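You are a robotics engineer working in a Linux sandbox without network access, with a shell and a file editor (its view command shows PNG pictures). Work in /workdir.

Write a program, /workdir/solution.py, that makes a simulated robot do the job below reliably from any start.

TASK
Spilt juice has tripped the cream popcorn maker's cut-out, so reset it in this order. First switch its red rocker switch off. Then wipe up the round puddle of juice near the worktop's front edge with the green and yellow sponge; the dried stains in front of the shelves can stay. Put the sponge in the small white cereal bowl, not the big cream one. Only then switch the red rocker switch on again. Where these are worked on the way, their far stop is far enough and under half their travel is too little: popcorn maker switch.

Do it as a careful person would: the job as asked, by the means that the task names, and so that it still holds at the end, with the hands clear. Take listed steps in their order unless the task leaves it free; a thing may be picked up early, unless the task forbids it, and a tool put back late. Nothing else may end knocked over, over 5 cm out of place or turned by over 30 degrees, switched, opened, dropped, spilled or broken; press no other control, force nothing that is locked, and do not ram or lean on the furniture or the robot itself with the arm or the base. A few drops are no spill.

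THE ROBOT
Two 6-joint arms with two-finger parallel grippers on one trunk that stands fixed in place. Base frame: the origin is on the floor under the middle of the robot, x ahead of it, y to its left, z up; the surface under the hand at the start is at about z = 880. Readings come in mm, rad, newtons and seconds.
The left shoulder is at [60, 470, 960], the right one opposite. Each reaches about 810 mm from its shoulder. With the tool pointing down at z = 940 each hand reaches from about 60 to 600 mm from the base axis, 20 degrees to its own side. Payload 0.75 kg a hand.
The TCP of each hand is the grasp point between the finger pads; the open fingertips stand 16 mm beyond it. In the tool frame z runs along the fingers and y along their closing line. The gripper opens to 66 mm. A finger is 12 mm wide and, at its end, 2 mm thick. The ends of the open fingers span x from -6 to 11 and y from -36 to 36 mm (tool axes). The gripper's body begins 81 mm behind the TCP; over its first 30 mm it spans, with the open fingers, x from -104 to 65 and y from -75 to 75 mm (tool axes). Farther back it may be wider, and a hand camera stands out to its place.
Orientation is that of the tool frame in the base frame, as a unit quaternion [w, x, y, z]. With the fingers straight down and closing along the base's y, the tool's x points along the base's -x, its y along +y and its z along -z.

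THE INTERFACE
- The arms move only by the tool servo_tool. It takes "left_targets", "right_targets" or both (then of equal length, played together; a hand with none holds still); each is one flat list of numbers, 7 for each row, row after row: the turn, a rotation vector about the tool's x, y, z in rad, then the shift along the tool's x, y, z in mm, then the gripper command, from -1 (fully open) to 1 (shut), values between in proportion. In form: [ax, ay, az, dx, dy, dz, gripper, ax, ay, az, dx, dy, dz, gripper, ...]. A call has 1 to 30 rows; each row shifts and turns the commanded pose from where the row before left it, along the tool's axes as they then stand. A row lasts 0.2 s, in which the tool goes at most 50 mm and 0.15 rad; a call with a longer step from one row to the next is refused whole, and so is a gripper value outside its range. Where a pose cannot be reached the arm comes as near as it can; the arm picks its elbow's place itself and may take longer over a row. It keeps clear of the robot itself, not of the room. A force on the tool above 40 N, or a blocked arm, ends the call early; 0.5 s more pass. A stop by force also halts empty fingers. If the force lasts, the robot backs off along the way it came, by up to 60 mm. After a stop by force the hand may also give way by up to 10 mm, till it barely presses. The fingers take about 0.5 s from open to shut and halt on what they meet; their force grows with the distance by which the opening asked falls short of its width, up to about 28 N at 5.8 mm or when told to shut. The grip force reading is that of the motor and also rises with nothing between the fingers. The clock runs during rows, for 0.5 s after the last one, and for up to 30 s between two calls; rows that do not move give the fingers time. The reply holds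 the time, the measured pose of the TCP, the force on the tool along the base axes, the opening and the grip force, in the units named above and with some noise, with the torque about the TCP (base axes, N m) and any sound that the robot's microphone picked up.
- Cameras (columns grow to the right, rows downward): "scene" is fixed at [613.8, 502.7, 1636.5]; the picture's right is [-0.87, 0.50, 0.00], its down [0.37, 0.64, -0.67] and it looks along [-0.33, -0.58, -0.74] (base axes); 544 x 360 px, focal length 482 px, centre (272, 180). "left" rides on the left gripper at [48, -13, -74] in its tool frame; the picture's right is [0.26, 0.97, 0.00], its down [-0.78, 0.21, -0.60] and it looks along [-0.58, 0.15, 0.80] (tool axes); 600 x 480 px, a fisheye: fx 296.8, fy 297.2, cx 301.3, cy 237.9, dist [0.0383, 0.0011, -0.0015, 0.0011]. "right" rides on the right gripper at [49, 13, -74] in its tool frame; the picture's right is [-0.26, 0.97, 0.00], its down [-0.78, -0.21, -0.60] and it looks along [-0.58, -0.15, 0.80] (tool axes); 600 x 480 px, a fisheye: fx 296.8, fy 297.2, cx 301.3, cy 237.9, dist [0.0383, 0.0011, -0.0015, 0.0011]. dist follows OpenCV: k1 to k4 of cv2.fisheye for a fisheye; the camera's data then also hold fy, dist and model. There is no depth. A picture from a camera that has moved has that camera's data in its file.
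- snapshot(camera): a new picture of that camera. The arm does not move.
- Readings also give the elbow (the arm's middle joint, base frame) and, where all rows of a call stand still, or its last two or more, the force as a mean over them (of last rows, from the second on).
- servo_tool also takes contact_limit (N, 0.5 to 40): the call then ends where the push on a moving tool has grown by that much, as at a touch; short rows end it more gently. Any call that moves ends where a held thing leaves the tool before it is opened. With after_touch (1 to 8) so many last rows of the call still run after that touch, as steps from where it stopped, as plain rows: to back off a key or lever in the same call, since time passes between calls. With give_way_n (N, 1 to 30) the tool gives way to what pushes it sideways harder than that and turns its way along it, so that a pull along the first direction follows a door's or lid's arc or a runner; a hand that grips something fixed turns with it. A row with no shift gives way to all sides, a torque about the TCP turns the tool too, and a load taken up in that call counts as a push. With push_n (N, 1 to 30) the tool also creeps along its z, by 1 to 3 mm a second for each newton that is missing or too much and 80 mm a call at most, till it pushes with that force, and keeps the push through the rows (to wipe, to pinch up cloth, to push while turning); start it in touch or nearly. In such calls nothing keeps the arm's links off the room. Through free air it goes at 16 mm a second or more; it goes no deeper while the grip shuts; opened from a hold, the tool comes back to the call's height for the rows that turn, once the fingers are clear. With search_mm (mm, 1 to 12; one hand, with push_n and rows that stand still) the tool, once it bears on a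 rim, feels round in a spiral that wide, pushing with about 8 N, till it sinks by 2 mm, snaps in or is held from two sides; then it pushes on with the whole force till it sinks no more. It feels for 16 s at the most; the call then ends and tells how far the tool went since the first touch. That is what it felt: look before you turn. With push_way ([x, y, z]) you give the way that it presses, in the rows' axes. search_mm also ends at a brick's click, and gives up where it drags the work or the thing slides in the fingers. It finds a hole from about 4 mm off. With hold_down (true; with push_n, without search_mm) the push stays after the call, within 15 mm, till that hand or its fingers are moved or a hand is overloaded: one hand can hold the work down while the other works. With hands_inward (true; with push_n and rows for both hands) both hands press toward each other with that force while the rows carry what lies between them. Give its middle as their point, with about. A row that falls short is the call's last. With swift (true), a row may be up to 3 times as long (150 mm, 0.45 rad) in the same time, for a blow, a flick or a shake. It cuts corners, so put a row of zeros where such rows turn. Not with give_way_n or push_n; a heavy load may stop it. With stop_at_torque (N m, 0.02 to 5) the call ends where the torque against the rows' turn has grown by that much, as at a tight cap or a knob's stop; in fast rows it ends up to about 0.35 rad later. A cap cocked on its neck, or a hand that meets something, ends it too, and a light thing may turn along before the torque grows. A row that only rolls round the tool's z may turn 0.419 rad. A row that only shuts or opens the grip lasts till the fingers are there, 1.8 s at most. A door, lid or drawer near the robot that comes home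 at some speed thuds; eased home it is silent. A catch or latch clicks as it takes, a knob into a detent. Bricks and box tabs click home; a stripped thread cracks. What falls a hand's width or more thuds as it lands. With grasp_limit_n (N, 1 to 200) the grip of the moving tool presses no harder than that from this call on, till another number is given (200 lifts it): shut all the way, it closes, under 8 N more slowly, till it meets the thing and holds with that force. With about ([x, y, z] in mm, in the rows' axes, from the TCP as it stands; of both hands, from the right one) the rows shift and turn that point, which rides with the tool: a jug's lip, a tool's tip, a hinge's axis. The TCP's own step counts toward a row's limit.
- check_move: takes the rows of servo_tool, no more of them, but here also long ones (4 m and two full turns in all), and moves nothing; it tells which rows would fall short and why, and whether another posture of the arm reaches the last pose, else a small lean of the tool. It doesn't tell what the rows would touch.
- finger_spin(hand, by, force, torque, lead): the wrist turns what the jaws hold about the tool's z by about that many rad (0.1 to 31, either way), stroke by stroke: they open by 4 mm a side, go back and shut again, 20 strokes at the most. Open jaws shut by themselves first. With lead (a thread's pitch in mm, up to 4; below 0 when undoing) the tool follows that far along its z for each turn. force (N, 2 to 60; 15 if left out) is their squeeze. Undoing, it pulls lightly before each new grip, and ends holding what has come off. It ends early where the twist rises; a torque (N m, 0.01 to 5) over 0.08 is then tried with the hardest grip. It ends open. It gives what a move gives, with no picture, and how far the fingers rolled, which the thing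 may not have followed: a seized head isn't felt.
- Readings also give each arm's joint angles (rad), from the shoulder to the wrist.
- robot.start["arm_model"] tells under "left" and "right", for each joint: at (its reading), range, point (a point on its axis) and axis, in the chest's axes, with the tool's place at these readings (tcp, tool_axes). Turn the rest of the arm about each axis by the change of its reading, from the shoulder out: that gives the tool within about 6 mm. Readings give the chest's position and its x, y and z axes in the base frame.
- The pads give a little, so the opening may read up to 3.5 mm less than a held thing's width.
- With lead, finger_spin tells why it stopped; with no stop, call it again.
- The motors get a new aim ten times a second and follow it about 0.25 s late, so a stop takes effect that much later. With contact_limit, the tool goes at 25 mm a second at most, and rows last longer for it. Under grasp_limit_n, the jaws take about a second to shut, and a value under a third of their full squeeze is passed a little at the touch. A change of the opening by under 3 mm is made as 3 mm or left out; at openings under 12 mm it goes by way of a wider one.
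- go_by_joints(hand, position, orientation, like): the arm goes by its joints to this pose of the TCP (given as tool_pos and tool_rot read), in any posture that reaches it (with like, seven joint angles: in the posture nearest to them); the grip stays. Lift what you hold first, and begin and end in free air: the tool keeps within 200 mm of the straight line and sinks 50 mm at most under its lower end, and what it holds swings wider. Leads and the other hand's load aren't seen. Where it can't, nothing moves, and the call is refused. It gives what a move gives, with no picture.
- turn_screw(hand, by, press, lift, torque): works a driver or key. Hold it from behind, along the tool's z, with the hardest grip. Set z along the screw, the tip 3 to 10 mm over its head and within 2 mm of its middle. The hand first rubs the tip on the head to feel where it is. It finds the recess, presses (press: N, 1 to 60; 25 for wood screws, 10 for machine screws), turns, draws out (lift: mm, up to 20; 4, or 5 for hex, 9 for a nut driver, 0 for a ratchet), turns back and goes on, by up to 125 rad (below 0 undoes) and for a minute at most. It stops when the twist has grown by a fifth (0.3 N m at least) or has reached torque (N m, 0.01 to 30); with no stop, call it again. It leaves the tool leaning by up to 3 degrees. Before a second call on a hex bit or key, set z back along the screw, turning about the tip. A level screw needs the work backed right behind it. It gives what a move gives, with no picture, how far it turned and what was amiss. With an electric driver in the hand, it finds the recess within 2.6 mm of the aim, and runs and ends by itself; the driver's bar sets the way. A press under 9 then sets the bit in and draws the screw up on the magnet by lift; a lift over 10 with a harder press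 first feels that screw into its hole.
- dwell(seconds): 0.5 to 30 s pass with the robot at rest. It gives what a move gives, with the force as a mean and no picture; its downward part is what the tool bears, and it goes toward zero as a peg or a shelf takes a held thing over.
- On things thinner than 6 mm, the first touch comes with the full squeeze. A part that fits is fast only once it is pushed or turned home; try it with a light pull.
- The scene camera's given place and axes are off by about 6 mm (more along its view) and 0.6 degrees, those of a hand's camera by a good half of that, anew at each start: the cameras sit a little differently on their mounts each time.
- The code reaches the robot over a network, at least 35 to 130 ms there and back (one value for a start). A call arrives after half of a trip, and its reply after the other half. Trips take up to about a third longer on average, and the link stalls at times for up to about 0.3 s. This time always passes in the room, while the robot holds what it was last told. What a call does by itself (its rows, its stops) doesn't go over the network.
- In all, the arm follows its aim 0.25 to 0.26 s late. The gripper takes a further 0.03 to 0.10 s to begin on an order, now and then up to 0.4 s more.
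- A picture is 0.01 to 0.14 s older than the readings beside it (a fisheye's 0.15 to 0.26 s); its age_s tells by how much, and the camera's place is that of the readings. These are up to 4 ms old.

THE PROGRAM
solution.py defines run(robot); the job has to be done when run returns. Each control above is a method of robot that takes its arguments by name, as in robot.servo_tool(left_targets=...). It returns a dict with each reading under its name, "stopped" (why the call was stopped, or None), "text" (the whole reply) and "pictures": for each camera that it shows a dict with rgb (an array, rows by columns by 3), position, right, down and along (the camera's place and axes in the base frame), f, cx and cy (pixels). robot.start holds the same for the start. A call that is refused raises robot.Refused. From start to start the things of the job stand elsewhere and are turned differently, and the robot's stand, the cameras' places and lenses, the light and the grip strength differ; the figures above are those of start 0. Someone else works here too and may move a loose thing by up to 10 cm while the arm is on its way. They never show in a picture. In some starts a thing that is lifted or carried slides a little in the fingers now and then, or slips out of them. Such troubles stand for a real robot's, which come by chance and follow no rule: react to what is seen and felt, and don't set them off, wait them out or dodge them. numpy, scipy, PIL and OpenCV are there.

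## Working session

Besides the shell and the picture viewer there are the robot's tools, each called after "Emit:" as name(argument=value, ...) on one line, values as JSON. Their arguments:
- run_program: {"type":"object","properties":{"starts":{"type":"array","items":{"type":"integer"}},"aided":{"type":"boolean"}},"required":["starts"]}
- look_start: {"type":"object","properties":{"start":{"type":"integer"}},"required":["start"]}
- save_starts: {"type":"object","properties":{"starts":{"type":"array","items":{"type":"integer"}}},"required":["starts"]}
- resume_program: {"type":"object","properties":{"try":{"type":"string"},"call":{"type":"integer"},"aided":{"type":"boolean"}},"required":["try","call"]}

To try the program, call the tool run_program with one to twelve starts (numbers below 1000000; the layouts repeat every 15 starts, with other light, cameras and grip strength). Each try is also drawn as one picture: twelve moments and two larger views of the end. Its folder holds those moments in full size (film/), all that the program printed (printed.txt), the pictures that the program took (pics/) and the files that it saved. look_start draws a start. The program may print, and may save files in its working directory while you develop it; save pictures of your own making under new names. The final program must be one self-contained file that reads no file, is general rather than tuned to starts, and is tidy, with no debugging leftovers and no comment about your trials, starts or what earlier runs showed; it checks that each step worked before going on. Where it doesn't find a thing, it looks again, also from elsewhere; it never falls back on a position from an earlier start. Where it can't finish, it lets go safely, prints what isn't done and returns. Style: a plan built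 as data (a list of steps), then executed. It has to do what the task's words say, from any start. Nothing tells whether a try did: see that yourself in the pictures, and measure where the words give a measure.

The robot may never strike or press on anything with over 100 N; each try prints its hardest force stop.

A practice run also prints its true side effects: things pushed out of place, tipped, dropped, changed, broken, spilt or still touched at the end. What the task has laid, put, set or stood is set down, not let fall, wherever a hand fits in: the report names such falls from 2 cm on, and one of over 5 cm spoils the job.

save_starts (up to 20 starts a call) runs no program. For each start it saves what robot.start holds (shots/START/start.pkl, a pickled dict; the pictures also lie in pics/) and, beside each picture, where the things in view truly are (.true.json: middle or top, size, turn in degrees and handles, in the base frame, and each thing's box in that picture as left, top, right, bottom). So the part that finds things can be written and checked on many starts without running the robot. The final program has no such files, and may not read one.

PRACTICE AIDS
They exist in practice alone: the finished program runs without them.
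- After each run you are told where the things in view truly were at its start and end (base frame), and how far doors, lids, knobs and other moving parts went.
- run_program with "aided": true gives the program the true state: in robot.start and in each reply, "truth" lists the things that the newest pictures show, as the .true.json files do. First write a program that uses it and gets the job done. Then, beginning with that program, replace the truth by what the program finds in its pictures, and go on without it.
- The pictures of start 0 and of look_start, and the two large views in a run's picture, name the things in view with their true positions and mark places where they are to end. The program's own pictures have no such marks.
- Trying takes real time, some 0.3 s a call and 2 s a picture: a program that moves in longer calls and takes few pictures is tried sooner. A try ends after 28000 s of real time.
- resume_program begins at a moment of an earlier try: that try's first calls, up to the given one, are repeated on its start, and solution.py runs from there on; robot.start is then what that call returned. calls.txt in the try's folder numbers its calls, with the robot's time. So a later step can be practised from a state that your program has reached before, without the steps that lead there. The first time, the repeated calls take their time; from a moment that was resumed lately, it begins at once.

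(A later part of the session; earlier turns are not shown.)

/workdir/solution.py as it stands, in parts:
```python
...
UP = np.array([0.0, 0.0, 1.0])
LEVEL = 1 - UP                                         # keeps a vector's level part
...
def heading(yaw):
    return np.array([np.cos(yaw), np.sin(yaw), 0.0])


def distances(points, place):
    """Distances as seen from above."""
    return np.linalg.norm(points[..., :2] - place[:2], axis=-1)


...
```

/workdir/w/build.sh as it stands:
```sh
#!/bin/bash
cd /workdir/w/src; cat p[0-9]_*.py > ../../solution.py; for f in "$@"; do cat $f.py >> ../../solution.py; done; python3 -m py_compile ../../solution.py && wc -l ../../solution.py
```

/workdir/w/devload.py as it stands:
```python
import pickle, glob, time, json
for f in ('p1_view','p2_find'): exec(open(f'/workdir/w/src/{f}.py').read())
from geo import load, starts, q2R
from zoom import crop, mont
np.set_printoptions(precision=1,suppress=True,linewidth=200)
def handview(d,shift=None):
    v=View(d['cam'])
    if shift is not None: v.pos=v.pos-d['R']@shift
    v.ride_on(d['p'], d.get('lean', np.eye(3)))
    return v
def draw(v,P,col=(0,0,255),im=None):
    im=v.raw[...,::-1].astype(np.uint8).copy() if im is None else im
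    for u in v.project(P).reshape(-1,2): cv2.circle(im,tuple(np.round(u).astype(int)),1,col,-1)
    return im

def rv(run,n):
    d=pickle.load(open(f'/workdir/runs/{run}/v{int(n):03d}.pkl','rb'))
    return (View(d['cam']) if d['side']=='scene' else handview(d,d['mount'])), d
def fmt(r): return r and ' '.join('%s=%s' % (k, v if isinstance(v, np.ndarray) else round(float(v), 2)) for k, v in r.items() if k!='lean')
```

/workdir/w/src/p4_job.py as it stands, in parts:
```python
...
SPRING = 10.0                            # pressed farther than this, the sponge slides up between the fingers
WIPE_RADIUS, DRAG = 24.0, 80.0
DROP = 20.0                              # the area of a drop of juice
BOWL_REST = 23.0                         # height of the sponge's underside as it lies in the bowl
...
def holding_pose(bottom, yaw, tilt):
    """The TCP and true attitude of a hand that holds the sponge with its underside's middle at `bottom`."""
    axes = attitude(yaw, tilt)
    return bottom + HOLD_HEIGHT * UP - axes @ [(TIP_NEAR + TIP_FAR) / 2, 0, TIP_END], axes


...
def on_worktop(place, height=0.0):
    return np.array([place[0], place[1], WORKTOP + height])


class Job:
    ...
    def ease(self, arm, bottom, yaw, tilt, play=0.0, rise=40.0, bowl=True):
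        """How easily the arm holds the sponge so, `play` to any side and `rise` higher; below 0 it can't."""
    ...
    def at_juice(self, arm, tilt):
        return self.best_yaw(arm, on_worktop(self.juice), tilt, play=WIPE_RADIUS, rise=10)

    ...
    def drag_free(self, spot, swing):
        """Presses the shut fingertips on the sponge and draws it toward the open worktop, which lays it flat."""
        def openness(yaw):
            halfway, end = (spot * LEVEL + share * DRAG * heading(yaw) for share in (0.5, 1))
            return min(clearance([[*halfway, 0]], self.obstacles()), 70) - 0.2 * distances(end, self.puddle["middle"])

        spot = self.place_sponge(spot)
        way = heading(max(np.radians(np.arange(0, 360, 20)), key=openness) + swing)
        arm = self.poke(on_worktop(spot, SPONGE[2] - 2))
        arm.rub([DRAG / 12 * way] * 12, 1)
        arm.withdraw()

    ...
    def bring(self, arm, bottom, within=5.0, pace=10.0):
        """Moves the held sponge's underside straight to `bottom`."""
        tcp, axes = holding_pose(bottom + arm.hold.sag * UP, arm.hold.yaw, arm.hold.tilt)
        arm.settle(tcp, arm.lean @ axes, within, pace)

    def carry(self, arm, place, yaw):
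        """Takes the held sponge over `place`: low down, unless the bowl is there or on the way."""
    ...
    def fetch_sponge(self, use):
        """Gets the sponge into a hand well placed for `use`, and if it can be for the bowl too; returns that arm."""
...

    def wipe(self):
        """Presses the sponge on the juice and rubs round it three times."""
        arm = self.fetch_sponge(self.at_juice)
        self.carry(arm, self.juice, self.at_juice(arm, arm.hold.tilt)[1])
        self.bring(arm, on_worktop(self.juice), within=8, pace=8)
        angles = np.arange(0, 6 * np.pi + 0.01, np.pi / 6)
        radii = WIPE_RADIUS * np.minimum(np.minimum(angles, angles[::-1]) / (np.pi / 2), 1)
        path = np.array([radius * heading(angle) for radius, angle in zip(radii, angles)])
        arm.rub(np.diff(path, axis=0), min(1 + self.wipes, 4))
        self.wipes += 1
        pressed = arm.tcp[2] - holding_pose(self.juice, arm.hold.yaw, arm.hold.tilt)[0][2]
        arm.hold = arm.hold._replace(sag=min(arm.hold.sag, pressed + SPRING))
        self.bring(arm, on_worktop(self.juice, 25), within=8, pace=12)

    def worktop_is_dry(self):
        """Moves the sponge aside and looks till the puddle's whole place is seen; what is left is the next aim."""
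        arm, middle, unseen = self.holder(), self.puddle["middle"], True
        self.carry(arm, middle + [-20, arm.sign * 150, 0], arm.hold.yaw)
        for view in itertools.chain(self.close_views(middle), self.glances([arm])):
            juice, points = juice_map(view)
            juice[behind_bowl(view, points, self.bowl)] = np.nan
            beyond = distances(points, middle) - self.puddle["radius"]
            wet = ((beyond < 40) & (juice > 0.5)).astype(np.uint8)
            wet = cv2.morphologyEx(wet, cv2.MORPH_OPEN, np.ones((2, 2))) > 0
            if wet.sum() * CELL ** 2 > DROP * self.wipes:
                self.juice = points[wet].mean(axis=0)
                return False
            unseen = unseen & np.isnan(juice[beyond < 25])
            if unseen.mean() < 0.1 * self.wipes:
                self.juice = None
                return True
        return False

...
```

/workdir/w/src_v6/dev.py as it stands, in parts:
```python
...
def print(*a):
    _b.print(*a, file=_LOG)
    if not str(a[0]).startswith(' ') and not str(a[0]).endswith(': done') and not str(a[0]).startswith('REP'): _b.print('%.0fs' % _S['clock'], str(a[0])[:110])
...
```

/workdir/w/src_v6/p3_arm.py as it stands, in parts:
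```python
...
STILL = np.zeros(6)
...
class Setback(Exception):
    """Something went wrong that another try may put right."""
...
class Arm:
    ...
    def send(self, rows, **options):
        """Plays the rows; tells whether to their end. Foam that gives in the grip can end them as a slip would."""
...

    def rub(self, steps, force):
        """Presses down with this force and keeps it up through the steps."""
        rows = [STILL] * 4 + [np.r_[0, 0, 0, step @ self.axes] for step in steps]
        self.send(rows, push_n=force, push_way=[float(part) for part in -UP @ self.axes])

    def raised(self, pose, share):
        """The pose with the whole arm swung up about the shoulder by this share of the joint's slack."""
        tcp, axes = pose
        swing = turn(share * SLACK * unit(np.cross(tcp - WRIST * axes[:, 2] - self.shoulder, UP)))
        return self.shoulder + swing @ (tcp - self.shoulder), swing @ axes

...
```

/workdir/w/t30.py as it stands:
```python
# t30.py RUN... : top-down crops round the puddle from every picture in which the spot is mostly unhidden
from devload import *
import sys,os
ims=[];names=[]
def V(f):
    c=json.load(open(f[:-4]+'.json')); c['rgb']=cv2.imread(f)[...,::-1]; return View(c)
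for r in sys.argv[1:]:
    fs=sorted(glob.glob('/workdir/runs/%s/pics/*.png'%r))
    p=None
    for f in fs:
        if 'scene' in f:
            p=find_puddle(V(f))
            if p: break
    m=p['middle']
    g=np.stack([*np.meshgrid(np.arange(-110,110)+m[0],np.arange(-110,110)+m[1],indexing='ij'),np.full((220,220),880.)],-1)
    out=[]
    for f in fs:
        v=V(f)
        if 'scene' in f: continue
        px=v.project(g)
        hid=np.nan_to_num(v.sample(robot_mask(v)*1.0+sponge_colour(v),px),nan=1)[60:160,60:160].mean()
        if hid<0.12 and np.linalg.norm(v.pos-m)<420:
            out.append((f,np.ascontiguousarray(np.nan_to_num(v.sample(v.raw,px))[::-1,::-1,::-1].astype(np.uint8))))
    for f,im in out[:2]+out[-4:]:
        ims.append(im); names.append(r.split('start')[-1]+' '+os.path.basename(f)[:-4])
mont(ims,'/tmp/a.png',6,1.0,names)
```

```bash
cd /workdir/w; cat > src/x_why.py <<'EOF'


def run(robot):
    s = robot.start
    print(s["stopped"], s["right_tool_pos"], s["right_finger_gap"], s["right_finger_force"])
EOF
./build.sh x_why; sed -i 's/out\[:2\]+out\[-4:\]/out[:1]+out[1:][-5:]/' t30.py; python3 t30.py 054_start87
```

```text
1404 ../../solution.py
```

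Emit:
resume_program(try="054_start89", call=77, aided=true)

```text
start 89: the program ran to its end; ended at 107 s after 0 calls; force stops 0; side effects: sponge is still touched; sponge was laid on the spill, not wiped over it; picture: runs/056_start89/film.png
truly, at the start (base frame, mm): popcorn maker switch middle [572.0, -160.0, 932.0], turned to 12.0 degrees (shut -12.0, open 12.0); sponge middle [274.0, -213.0, 896.0]; cereal bowl middle [468.0, 124.0, 914.0], turned -110.0 degrees; dispenser knob middle [418.0, -456.0, 1031.0], turned to -0.0 degrees (shut 0.0, open 360.0); dispenser lid middle [470.0, -470.0, 1259.0], turned -105.0 degrees; cereal dispenser middle [480.0, -473.0, 1060.0], turned -105.0 degrees; popcorn maker hood middle [650.0, -119.0, 1117.0], turned -180.0 degrees; popping corn jar middle [550.0, 270.0, 927.0], turned -80.0 degrees; popcorn maker middle [648.0, -160.0, 971.0], turned -180.0 degrees
truly, at the end (base frame, mm): sponge middle [358.0, -82.0, 896.0]; cereal bowl middle [468.0, 124.0, 914.0], turned -110.0 degrees; jar lid middle [550.0, 270.0, 972.0], turned -80.0 degrees; popcorn maker middle [649.0, -160.0, 971.0], turned -180.0 degrees; popping corn jar middle [550.0, 270.0, 927.0], turned -80.0 degrees; popcorn maker hood middle [651.0, -119.0, 1117.0], turned -180.0 degrees; dispenser knob middle [418.0, -456.0, 1031.0], turned to -0.0 degrees (shut 0.0, open 360.0); top right pantry counter drawer middle [552.0, 257.0, 749.0], slid to 0.0 (shut 0.0, open 705.0); cereal dispenser middle [480.0, -473.0, 1060.0], turned -105.0 degrees
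truly, parts that move: popcorn maker switch turns from -12 (shut) to 12 (open) degrees: 12 at the start, -12 to 12 on the way, -12 at the end; dispenser knob turns from 0 (shut) to 360 (open) degrees: -0 at the start, -0 to -0 on the way, -0 at the end; dial turns from 0 (shut) to 355 (open) degrees: 0 at the start, 0 to 0 on the way, 0 at the end; top right pantry counter drawer slides from 0 (shut) to 705 (open) mm: 0 at the start, 0 to 0 on the way, 0 at the end; right pantry counter cupboard door turns from 0 (shut) to 94 (open) degrees: 0 at the start, 0 to 0 on the way, 0 at the end
stopped in row 12 (right hand): the held thing left the tool; the commanded pose is now the measured one [362.5, -70.7, 910.5] 47.0 3.9
```

View /tmp/a.png

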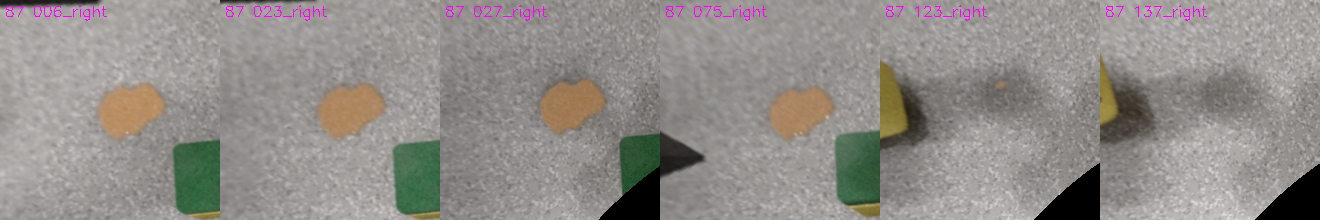

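```bash
cd /workdir/w && cp ../runs/054_start85/solution.py sol_v7_final.py && python3 - <<'EOF'
p='src/p3_arm.py'; s=open(p).read()
old=s[s.index('    def rub(self, steps, force):'):s.index('    def raised(self')]
new='''    def rub(self, places, force, pace=12.0):
        """Presses down with this force while the TCP passes over these places; starts again if it is cut short."""
        for _ in range(4):
            lead_in = np.linspace(self.tcp, places[0], int(distances(self.tcp, places[0]) / pace) + 2)
            steps = np.diff([*lead_in, *places[1:]], axis=0) * LEVEL
            rows = [STILL] * 4 + [np.r_[0, 0, 0, step @ self.axes] for step in steps]
            if self.send(rows, push_n=force, push_way=[float(part) for part in -UP @ self.axes]):
                return
        raise Setback("the sponge keeps sliding in the fingers")

'''
open(p,'w').write(s.replace(old,new))
p='src/p4_job.py'; s=open(p).read()
assert s.count('arm.rub([DRAG / 12 * way] * 12, 1)')==1
s=s.replace('arm.rub([DRAG / 12 * way] * 12, 1)','arm.rub([arm.tcp + DRAG * way], 1, pace=7)')
old=s[s.index('    def wipe(self):'):s.index('    def worktop_is_dry')]
new='''    def wipe(self):
        """Presses the sponge down beside the juice, strokes across it and then rubs round it."""
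        arm = self.fetch_sponge(self.at_juice)
        tilt, yaw = arm.hold.tilt, self.at_juice(arm, arm.hold.tilt)[1]
        juice, across = on_worktop(self.juice), heading(yaw + np.pi / 2)
        lead = max(LEADS, key=lambda mm: self.ease(arm, juice - mm * across, yaw, tilt, rise=10) + abs(mm) / 2)
        self.carry(arm, juice - lead * across, yaw)
        self.bring(arm, juice - lead * across, within=8, pace=8)
        middle = holding_pose(juice, yaw, tilt)[0]
        rounds = [middle + WIPE_RADIUS * heading(yaw + np.sign(lead) * angle) for angle in np.radians(WIPE_ANGLES)]
        arm.rub([*rounds, (rounds[-1] + middle) / 2, middle], min(1 + self.wipes, 4))
        self.wipes += 1
        arm.hold = arm.hold._replace(sag=min(arm.hold.sag, arm.tcp[2] - middle[2] + SPRING))
        self.bring(arm, on_worktop(juice, 25), within=8, pace=12)

'''
s=s.replace(old,new)
old='''WIPE_RADIUS, DRAG = 24.0, 80.0
'''
new='''LEADS = (65.0, -65.0, 35.0, -35.0)       # how far beside the juice the first stroke may begin
WIPE_RADIUS = 24.0
WIPE_ANGLES = np.arange(90, 991, 30)     # in degrees from the sponge's heading: two and a half rounds
DRAG = 80.0                              # how far a sponge is drawn into the open
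'''
assert s.count(old)==1
open(p,'w').write(s.replace(old,new))
EOF
./build.sh dev x_wipe; awk 'length>120' src/p*.py | wc -l
```

```text
1486 ../../solution.py
0
```

Emit:
run_program(starts=[89,87,96,92,91,83], aided=true)

```text
start 89: the program ran to its end; ended at 156 s after 102 calls; force stops 0; side effects: none; picture: runs/057_start89/film.png
truly, at the start (base frame, mm): popcorn maker switch middle [572.0, -160.0, 932.0], turned to 12.0 degrees (shut -12.0, open 12.0); sponge middle [274.0, -213.0, 896.0]; cereal bowl middle [468.0, 124.0, 914.0], turned -110.0 degrees; dispenser knob middle [418.0, -456.0, 1031.0], turned to -0.0 degrees (shut 0.0, open 360.0); dispenser lid middle [470.0, -470.0, 1259.0], turned -105.0 degrees; cereal dispenser middle [480.0, -473.0, 1060.0], turned -105.0 degrees; popcorn maker hood middle [650.0, -119.0, 1117.0], turned -180.0 degrees; popping corn jar middle [550.0, 270.0, 927.0], turned -80.0 degrees; popcorn maker middle [648.0, -160.0, 971.0], turned -180.0 degrees
truly, at the end (base frame, mm): popcorn maker switch middle [572.0, -161.0, 931.0], turned to -12.0 degrees (shut -12.0, open 12.0); sponge middle [309.0, -28.0, 896.0]; cereal bowl middle [468.0, 124.0, 914.0], turned -110.0 degrees; dispenser knob middle [418.0, -456.0, 1031.0], turned to -0.0 degrees (shut 0.0, open 360.0); jar lid middle [550.0, 270.0, 972.0], turned -80.0 degrees; dispenser lid middle [470.0, -470.0, 1259.0], turned -105.0 degrees; cereal dispenser middle [480.0, -473.0, 1060.0], turned -105.0 degrees; popping corn jar middle [550.0, 270.0, 927.0], turned -80.0 degrees; popcorn maker hood middle [650.0, -119.0, 1117.0], turned -180.0 degrees; popcorn maker middle [649.0, -160.0, 971.0], turned -180.0 degrees
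truly, parts that move: popcorn maker switch turns from -12 (shut) to 12 (open) degrees: 12 at the start, -12 to 12 on the way, -12 at the end; dispenser knob turns from 0 (shut) to 360 (open) degrees: -0 at the start, -0 to -0 on the way, -0 at the end; dial turns from 0 (shut) to 355 (open) degrees: 0 at the start, 0 to 0 on the way, 0 at the end; top right pantry counter drawer slides from 0 (shut) to 705 (open) mm: 0 at the start, 0 to 0 on the way, 0 at the end; right pantry counter cupboard door turns from 0 (shut) to 94 (open) degrees: 0 at the start, 0 to 0 on the way, 0 at the end

start 87: the program ran to its end; ended at 170 s after 108 calls; force stops 0; side effects: none; picture: runs/057_start87/film.png
truly, at the start (base frame, mm): popcorn maker switch middle [572.0, -110.0, 932.0], turned to 12.0 degrees (shut -12.0, open 12.0); sponge middle [297.0, -146.0, 896.0]; cereal bowl middle [548.0, 160.0, 914.0], turned -80.0 degrees; dispenser knob middle [418.0, -406.0, 1031.0], turned to -0.0 degrees (shut 0.0, open 360.0); dispenser lid middle [470.0, -420.0, 1259.0], turned -105.0 degrees; cereal dispenser middle [480.0, -423.0, 1060.0], turned -105.0 degrees; jar lid middle [550.0, 320.0, 972.0], turned -80.0 degrees; popcorn maker hood middle [650.0, -69.0, 1117.0], turned -180.0 degrees; popping corn jar middle [550.0, 320.0, 927.0], turned -80.0 degrees; popcorn maker middle [648.0, -110.0, 971.0], turned -180.0 degrees
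truly, at the end (base frame, mm): popcorn maker switch middle [572.0, -111.0, 931.0], turned to -12.0 degrees (shut -12.0, open 12.0); sponge middle [373.0, -101.0, 896.0]; cereal bowl middle [548.0, 160.0, 914.0], turned -80.0 degrees; dispenser knob middle [418.0, -406.0, 1031.0], turned to -0.0 degrees (shut 0.0, open 360.0); dispenser lid middle [470.0, -420.0, 1259.0], turned -105.0 degrees; jar lid middle [550.0, 320.0, 972.0], turned -80.0 degrees; cereal dispenser middle [480.0, -423.0, 1060.0], turned -105.0 degrees; popping corn jar middle [550.0, 320.0, 927.0], turned -80.0 degrees; popcorn maker hood middle [650.0, -70.0, 1117.0], turned -179.0 degrees; popcorn maker middle [649.0, -110.0, 971.0], turned -179.0 degrees
truly, parts that move: popcorn maker switch turns from -12 (shut) to 12 (open) degrees: 12 at the start, -12 to 12 on the way, -12 at the end; dispenser knob turns from 0 (shut) to 360 (open) degrees: -0 at the start, -0 to -0 on the way, -0 at the end; dial turns from 0 (shut) to 355 (open) degrees: 0 at the start, 0 to 0 on the way, 0 at the end; top right pantry counter drawer slides from 0 (shut) to 705 (open) mm: 0 at the start, 0 to 0 on the way, 0 at the end; second right pantry counter drawer slides from 0 (shut) to 705 (open) mm: 0 at the start, 0 to 0 on the way, 0 at the end

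start 96: the program ran to its end; ended at 182 s after 116 calls; force stops 0; side effects: none; picture: runs/057_start96/film.png
truly, at the start (base frame, mm): popcorn maker switch middle [622.0, -160.0, 932.0], turned to 12.0 degrees (shut -12.0, open 12.0); sponge middle [504.0, -210.0, 896.0]; cereal bowl middle [382.0, 69.0, 914.0], turned 1.0 degrees; dispenser knob middle [468.0, -456.0, 1031.0], turned to -0.0 degrees (shut 0.0, open 360.0); dispenser lid middle [520.0, -470.0, 1259.0], turned -105.0 degrees; cereal dispenser middle [530.0, -473.0, 1060.0], turned -105.0 degrees; popcorn maker hood middle [700.0, -119.0, 1117.0], turned -180.0 degrees; jar lid middle [600.0, 270.0, 972.0], turned -80.0 degrees; popping corn jar middle [600.0, 270.0, 927.0], turned -80.0 degrees; popcorn maker middle [698.0, -160.0, 971.0], turned -180.0 degrees
truly, at the end (base frame, mm): popcorn maker switch middle [622.0, -160.0, 931.0], turned to -12.0 degrees (shut -12.0, open 12.0); sponge middle [522.0, -160.0, 896.0]; cereal bowl middle [382.0, 69.0, 914.0], turned 1.0 degrees; dispenser knob middle [468.0, -456.0, 1031.0], turned to -0.0 degrees (shut 0.0, open 360.0); jar lid middle [600.0, 270.0, 972.0], turned -80.0 degrees; dispenser lid middle [520.0, -470.0, 1259.0], turned -105.0 degrees; cereal dispenser middle [530.0, -473.0, 1060.0], turned -105.0 degrees; popping corn jar middle [600.0, 270.0, 927.0], turned -80.0 degrees; popcorn maker hood middle [700.0, -119.0, 1117.0], turned 180.0 degrees; popcorn maker middle [699.0, -160.0, 971.0], turned 180.0 degrees
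truly, parts that move: popcorn maker switch turns from -12 (shut) to 12 (open) degrees: 12 at the start, -12 to 12 on the way, -12 at the end; dispenser knob turns from 0 (shut) to 360 (open) degrees: -0 at the start, -0 to -0 on the way, -0 at the end

start 92: the program ran to its end; ended at 157 s after 103 calls; force stops 0; side effects: none; picture: runs/057_start92/film.png
truly, at the start (base frame, mm): popcorn maker switch middle [572.0, -10.0, 932.0], turned to 12.0 degrees (shut -12.0, open 12.0); sponge middle [273.0, -66.0, 896.0]; cereal bowl middle [538.0, 230.0, 914.0], turned -141.0 degrees; dispenser knob middle [418.0, -305.0, 1031.0], turned to 0.0 degrees (shut 0.0, open 360.0); dispenser lid middle [470.0, -319.0, 1259.0], turned -105.0 degrees; cereal dispenser middle [479.0, -322.0, 1060.0], turned -105.0 degrees; jar lid middle [550.0, 420.0, 972.0], turned -80.0 degrees; popcorn maker hood middle [650.0, 31.0, 1117.0], turned 180.0 degrees; popping corn jar middle [550.0, 420.0, 927.0], turned -80.0 degrees; popcorn maker middle [648.0, -10.0, 971.0], turned 180.0 degrees
truly, at the end (base frame, mm): popcorn maker switch middle [572.0, -10.0, 931.0], turned to -12.0 degrees (shut -12.0, open 12.0); sponge middle [316.0, 26.0, 896.0]; cereal bowl middle [538.0, 230.0, 914.0], turned -141.0 degrees; dispenser knob middle [418.0, -305.0, 1031.0], turned to 0.0 degrees (shut 0.0, open 360.0); dispenser lid middle [470.0, -319.0, 1259.0], turned -105.0 degrees; cereal dispenser middle [479.0, -322.0, 1060.0], turned -105.0 degrees; popcorn maker hood middle [651.0, 31.0, 1117.0], turned 180.0 degrees
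truly, parts that move: popcorn maker switch turns from -12 (shut) to 12 (open) degrees: 12 at the start, -12 to 12 on the way, -12 at the end; dispenser knob turns from 0 (shut) to 360 (open) degrees: 0 at the start, 0 to 0 on the way, 0 at the end; dial turns from 0 (shut) to 355 (open) degrees: 0 at the start, 0 to 0 on the way, 0 at the end

start 91: the program ran to its end; ended at 183 s after 122 calls; force stops 0; side effects: none; picture: runs/057_start91/film.png
truly, at the start (base frame, mm): popcorn maker switch middle [622.0, -110.0, 932.0], turned to 12.0 degrees (shut -12.0, open 12.0); sponge middle [430.0, -160.0, 896.0]; cereal bowl middle [381.0, 197.0, 914.0], turned -132.0 degrees; dispenser knob middle [468.0, -406.0, 1031.0], turned to -0.0 degrees (shut 0.0, open 360.0); dispenser lid middle [520.0, -420.0, 1259.0], turned -105.0 degrees; cereal dispenser middle [530.0, -423.0, 1060.0], turned -105.0 degrees; jar lid middle [600.0, 320.0, 972.0], turned -80.0 degrees
truly, at the end (base frame, mm): popcorn maker switch middle [622.0, -110.0, 931.0], turned to -12.0 degrees (shut -12.0, open 12.0); sponge middle [400.0, -4.0, 896.0]; cereal bowl middle [381.0, 197.0, 914.0], turned -132.0 degrees; dispenser knob middle [468.0, -406.0, 1031.0], turned to -0.0 degrees (shut 0.0, open 360.0); dispenser lid middle [520.0, -420.0, 1259.0], turned -105.0 degrees; cereal dispenser middle [530.0, -423.0, 1060.0], turned -105.0 degrees; jar lid middle [600.0, 320.0, 972.0], turned -80.0 degrees; popping corn jar middle [600.0, 320.0, 927.0], turned -80.0 degrees; popcorn maker hood middle [700.0, -69.0, 1117.0], turned -180.0 degrees
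truly, parts that move: popcorn maker switch turns from -12 (shut) to 12 (open) degrees: 12 at the start, -12 to 12 on the way, -12 at the end; dispenser knob turns from 0 (shut) to 360 (open) degrees: -0 at the start, -0 to -0 on the way, -0 at the end; top right pantry counter drawer slides from 0 (shut) to 705 (open) mm: 0 at the start, 0 to 0 on the way, 0 at the end

start 83: the program ran to its end; ended at 156 s after 99 calls; force stops 0; side effects: none; picture: runs/057_start83/film.png
truly, at the start (base frame, mm): popcorn maker switch middle [622.0, -60.0, 932.0], turned to 12.0 degrees (shut -12.0, open 12.0); sponge middle [381.0, -172.0, 896.0]; cereal bowl middle [635.0, 167.0, 914.0], turned -109.0 degrees; dispenser knob middle [468.0, -356.0, 1031.0], turned to -0.0 degrees (shut 0.0, open 360.0); dispenser lid middle [520.0, -370.0, 1259.0], turned -105.0 degrees; cereal dispenser middle [530.0, -373.0, 1060.0], turned -105.0 degrees; popcorn maker hood middle [700.0, -19.0, 1117.0], turned 180.0 degrees; popcorn maker middle [698.0, -60.0, 971.0], turned 180.0 degrees; jar lid middle [600.0, 370.0, 972.0], turned -80.0 degrees
truly, at the end (base frame, mm): popcorn maker switch middle [622.0, -60.0, 931.0], turned to -12.0 degrees (shut -12.0, open 12.0); sponge middle [366.0, 58.0, 896.0]; cereal bowl middle [635.0, 167.0, 914.0], turned -109.0 degrees; dispenser knob middle [468.0, -356.0, 1031.0], turned to -0.0 degrees (shut 0.0, open 360.0); dispenser lid middle [520.0, -370.0, 1259.0], turned -105.0 degrees; cereal dispenser middle [530.0, -373.0, 1060.0], turned -105.0 degrees; jar lid middle [600.0, 370.0, 972.0], turned -80.0 degrees; popping corn jar middle [600.0, 370.0, 927.0], turned -80.0 degrees
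truly, parts that move: popcorn maker switch turns from -12 (shut) to 12 (open) degrees: 12 at the start, -12 to 12 on the way, -12 at the end; dispenser knob turns from 0 (shut) to 360 (open) degrees: -0 at the start, -0 to -0 on the way, -0 at the end; dial turns from 0 (shut) to 355 (open) degrees: 0 at the start, 0 to 0 on the way, 0 at the end; top right pantry counter drawer slides from 0 (shut) to 705 (open) mm: 0 at the start, 0 to 0 on the way, 0 at the end
```

```bash
cd /workdir/runs; for r in 057_start*; do echo == $r; grep -B2 -A1 -E "push_n" $r/log.txt | sed -E 's/ +/ /g; s/J \[[^]]*\]//' | cut -c1-130; grep -E "RELEASE |STOP" $r/log.txt | grep -v push_n | sed -E 's/ +/ /g; s/J \[[^]]*\]//' | cut -c1-150; done
```

```text
== 057_start83
 mv 104 r 14 [471. -24.6 939.9] F [-17.6 -17.5 -4.2] gap 44.8 3.5  
 mv 106 r 8 [469.4 -24. 921.2] F [1.2 2. 6.1] gap 44.8 3.2  
 mv 113 r 30 [432. 1.7 911. ] F [-14.7 -15.9 1.6] gap 45.2 5.0  {'push_n': 1} 
 mv 116 r 14 [422. 9.7 908.1] F [-2.8 -9.6 6.5] gap 45.2 4.8  {'push_n': 1} 
 mv 118 r 8 [412.8 15.8 927. ] F [ -8.3 -13.5 -3.3] gap 44.8 3.7  STOP in row 4 (right hand): the held thing left the tool 
 mv 97 r 3 [ 379.2 -167.8 917. ] F [ 0. -1.7 -0.2] gap 45.0 4.3  {'grasp_limit_n': 9.0} STOP in row 2 (right hand): the held thing left the tool 
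 mv 118 r 8 [412.8 15.8 927. ] F [ -8.3 -13.5 -3.3] gap 44.8 3.7  STOP in row 4 (right hand): the held thing left the tool 
 RELEASE level 880.0 tcp [366.7 57.7 924.5] sag 2.7 [367.0, 60.0, 904.0] 922.0
== 057_start87
 mv 118 l 9 [299.5 -69.9 948.7] F [ 1.7 -3.6 5.1] gap 44.8 4.2  
 mv 120 l 9 [297.6 -69.5 919. ] F [-4.5 9.2 4. ] gap 44.9 4.3  
 mv 127 l 30 [340.9 -45.1 909.5] F [-6.6 18.1 4.7] gap 45.2 5.2  {'push_n': 1} 
 mv 130 l 14 [350. -41.3 907.3] F [-13. 13.6 5.4] gap 45.4 5.9  {'push_n': 1} 
 mv 132 l 8 [360.9 -30.7 934. ] F [-1.2 1.8 -0.7] gap 44.9 4.7  STOP in row 5 (left hand): the held thing left the tool 
 mv 112 l 3 [ 299.5 -129.1 920.1] F [-5.5 11. -2. ] gap 44.9 4.7  {'grasp_limit_n': 9.0} STOP in row 2 (left hand): the held thing left the tool 
 mv 132 l 8 [360.9 -30.7 934. ] F [-1.2 1.8 -0.7] gap 44.9 4.7  STOP in row 5 (left hand): the held thing left the tool 
 RELEASE level 880.0 tcp [381. -85.6 923.7] sag 3.6 [385.0, -104.0, 904.0] 922.0
== 057_start89
 mv 102 r 14 [ 429.5 -111.1 938.9] F [-13. -12. -1.7] gap 46.0 4.1  
 mv 105 r 9 [ 432.3 -111.3 915.5] F [1.9 0.8 6.8] gap 46.1 3.6  
 mv 109 r 30 [374. -89.9 907.2] F [14.1 12.3 6.2] gap 47.0 4.3  {'push_n': 1} STOP in row 18 (right hand): the held thing left the
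 mv 115 r 30 [382.8 -48.2 907. ] F [8.5 5.4 8.6] gap 46.0 5.5  {'push_n': 1} 
 mv 118 r 10 [376.2 -72.5 908. ] F [ -6.5 -13.2 3.1] gap 46.0 4.3  {'push_n': 1} 
 mv 120 r 8 [374.9 -67.7 937.2] F [-3.9 -6.5 2. ] gap 45.7 4.4  
 RELEASE level 880.0 tcp [329.1 -24.6 922.6] sag -0.9 [326.0, -37.0, 905.0] 922.0
== 057_start91
 mv 131 r 14 [481. -68.6 942.8] F [-14.5 -12. -1.9] gap 44.8 3.6  
 mv 133 r 8 [483.9 -67.1 921.6] F [-7.7 -8.2 1.1] gap 44.8 4.1  
 mv 140 r 30 [443.1 -40.4 911.7] F [-15.7 -15.4 0.9] gap 45.1 5.1  {'push_n': 1} 
 mv 143 r 14 [434.9 -31.4 909.7] F [ -7.2 -14.3 4.2] gap 45.2 4.6  {'push_n': 1} 
 mv 145 r 8 [427.5 -26.8 930. ] F [4.1 5.4 2.4] gap 44.9 4.6  STOP in row 4 (right hand): the held thing left the tool 
 mv 124 r 3 [ 431.6 -151. 920.2] F [-2.1 -2.5 -0.5] gap 44.9 4.6  {'grasp_limit_n': 9.0} STOP in row 2 (right hand): the held thing left the tool 
 mv 145 r 8 [427.5 -26.8 930. ] F [4.1 5.4 2.4] gap 44.9 4.6  STOP in row 4 (right hand): the held thing left the tool 
 RELEASE level 880.0 tcp [380.5 28.1 927. ] sag 5.1 [382.0, 24.0, 905.0] 925.0
== 057_start92
 mv 105 l 11 [316.4 35.9 943.4] F [-3.1 5.1 0.6] gap 45.4 4.0  
 mv 107 l 9 [316.9 36.3 915.9] F [-2.2 4.5 3.9] gap 45.5 3.6  
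 mv 114 l 30 [350.4 66.7 907.2] F [-7.5 15.2 1.7] gap 45.8 4.3  {'push_n': 1} 
 mv 117 l 14 [360.8 73.9 905.5] F [-11. 8.7 5. ] gap 45.8 5.2  {'push_n': 1} 
 mv 119 l 8 [372.6 81.2 934.2] F [-9.1 12.9 -2.4] gap 45.5 3.5  
 RELEASE level 880.0 tcp [318.8 28.3 923.8] sag 0.1 [319.0, 24.0, 906.0] 924.0
== 057_start96
 mv 118 r 17 [ 466.8 -119.3 948.6] F [-11.1 -8.2 -1.1] gap 44.5 3.0  
 mv 121 r 9 [ 468.5 -118.5 925.5] F [ 0. -0.2 4.9] gap 44.9 3.6  
 mv 127 r 30 [431.4 -89.2 910.4] F [-13.9 -9.7 6. ] gap 46.0 4.9  {'push_n': 1} 
 mv 131 r 14 [424.7 -81.9 909.2] F [ -5.6 -13.6 7.7] gap 46.0 6.0  {'push_n': 1} 
 mv 133 r 9 [411.3 -70.9 935.8] F [ -7.5 -11.5 -0.1] gap 45.6 3.9  
 mv 110 r 3 [ 497. -195.8 923.2] F [3.7 4.4 4.1] gap 38.2 5.4  {'grasp_limit_n': 9.0} STOP in row 2 (right hand): the held thing left the tool 
 RELEASE level 880.0 tcp [ 515.9 -153.9 929. ] sag 5.5 [525.0, -160.0, 904.0] 921.0
```

```bash
cd /workdir/w && cp -r src src_v8 && ./build.sh && grep -c -i -E "DEV ONLY|_logged|truth|pickle|open\(|imwrite" ../solution.py; diff sol_v7_final.py ../solution.py | grep '^>'
```

```text
1408 ../../solution.py
0
>     def rub(self, places, force, pace=12.0):
>         """Presses down with this force while the TCP passes over these places; starts again if it is cut short."""
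>         for _ in range(4):
>             lead_in = np.linspace(self.tcp, places[0], int(distances(self.tcp, places[0]) / pace) + 2)
>             steps = np.diff([*lead_in, *places[1:]], axis=0) * LEVEL
>             rows = [STILL] * 4 + [np.r_[0, 0, 0, step @ self.axes] for step in steps]
>             if self.send(rows, push_n=force, push_way=[float(part) for part in -UP @ self.axes]):
>                 return
>         raise Setback("the sponge keeps sliding in the fingers")
> LEADS = (65.0, -65.0, 35.0, -35.0)       # how far beside the juice the first stroke may begin
> WIPE_RADIUS = 24.0
> WIPE_ANGLES = np.arange(90, 991, 30)     # in degrees from the sponge's heading: two and a half rounds
> DRAG = 80.0                              # how far a sponge is drawn into the open
>         arm.rub([arm.tcp + DRAG * way], 1, pace=7)
>         """Presses the sponge down beside the juice, strokes across it and then rubs round it."""
>         tilt, yaw = arm.hold.tilt, self.at_juice(arm, arm.hold.tilt)[1]
>         juice, across = on_worktop(self.juice), heading(yaw + np.pi / 2)
>         lead = max(LEADS, key=lambda mm: self.ease(arm, juice - mm * across, yaw, tilt, rise=10) + abs(mm) / 2)
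>         self.carry(arm, juice - lead * across, yaw)
>         self.bring(arm, juice - lead * across, within=8, pace=8)
>         middle = holding_pose(juice, yaw, tilt)[0]
>         rounds = [middle + WIPE_RADIUS * heading(yaw + np.sign(lead) * angle) for angle in np.radians(WIPE_ANGLES)]
>         arm.rub([*rounds, (rounds[-1] + middle) / 2, middle], min(1 + self.wipes, 4))
>         arm.hold = arm.hold._replace(sag=min(arm.hold.sag, arm.tcp[2] - middle[2] + SPRING))
>         self.bring(arm, on_worktop(juice, 25), within=8, pace=12)
```

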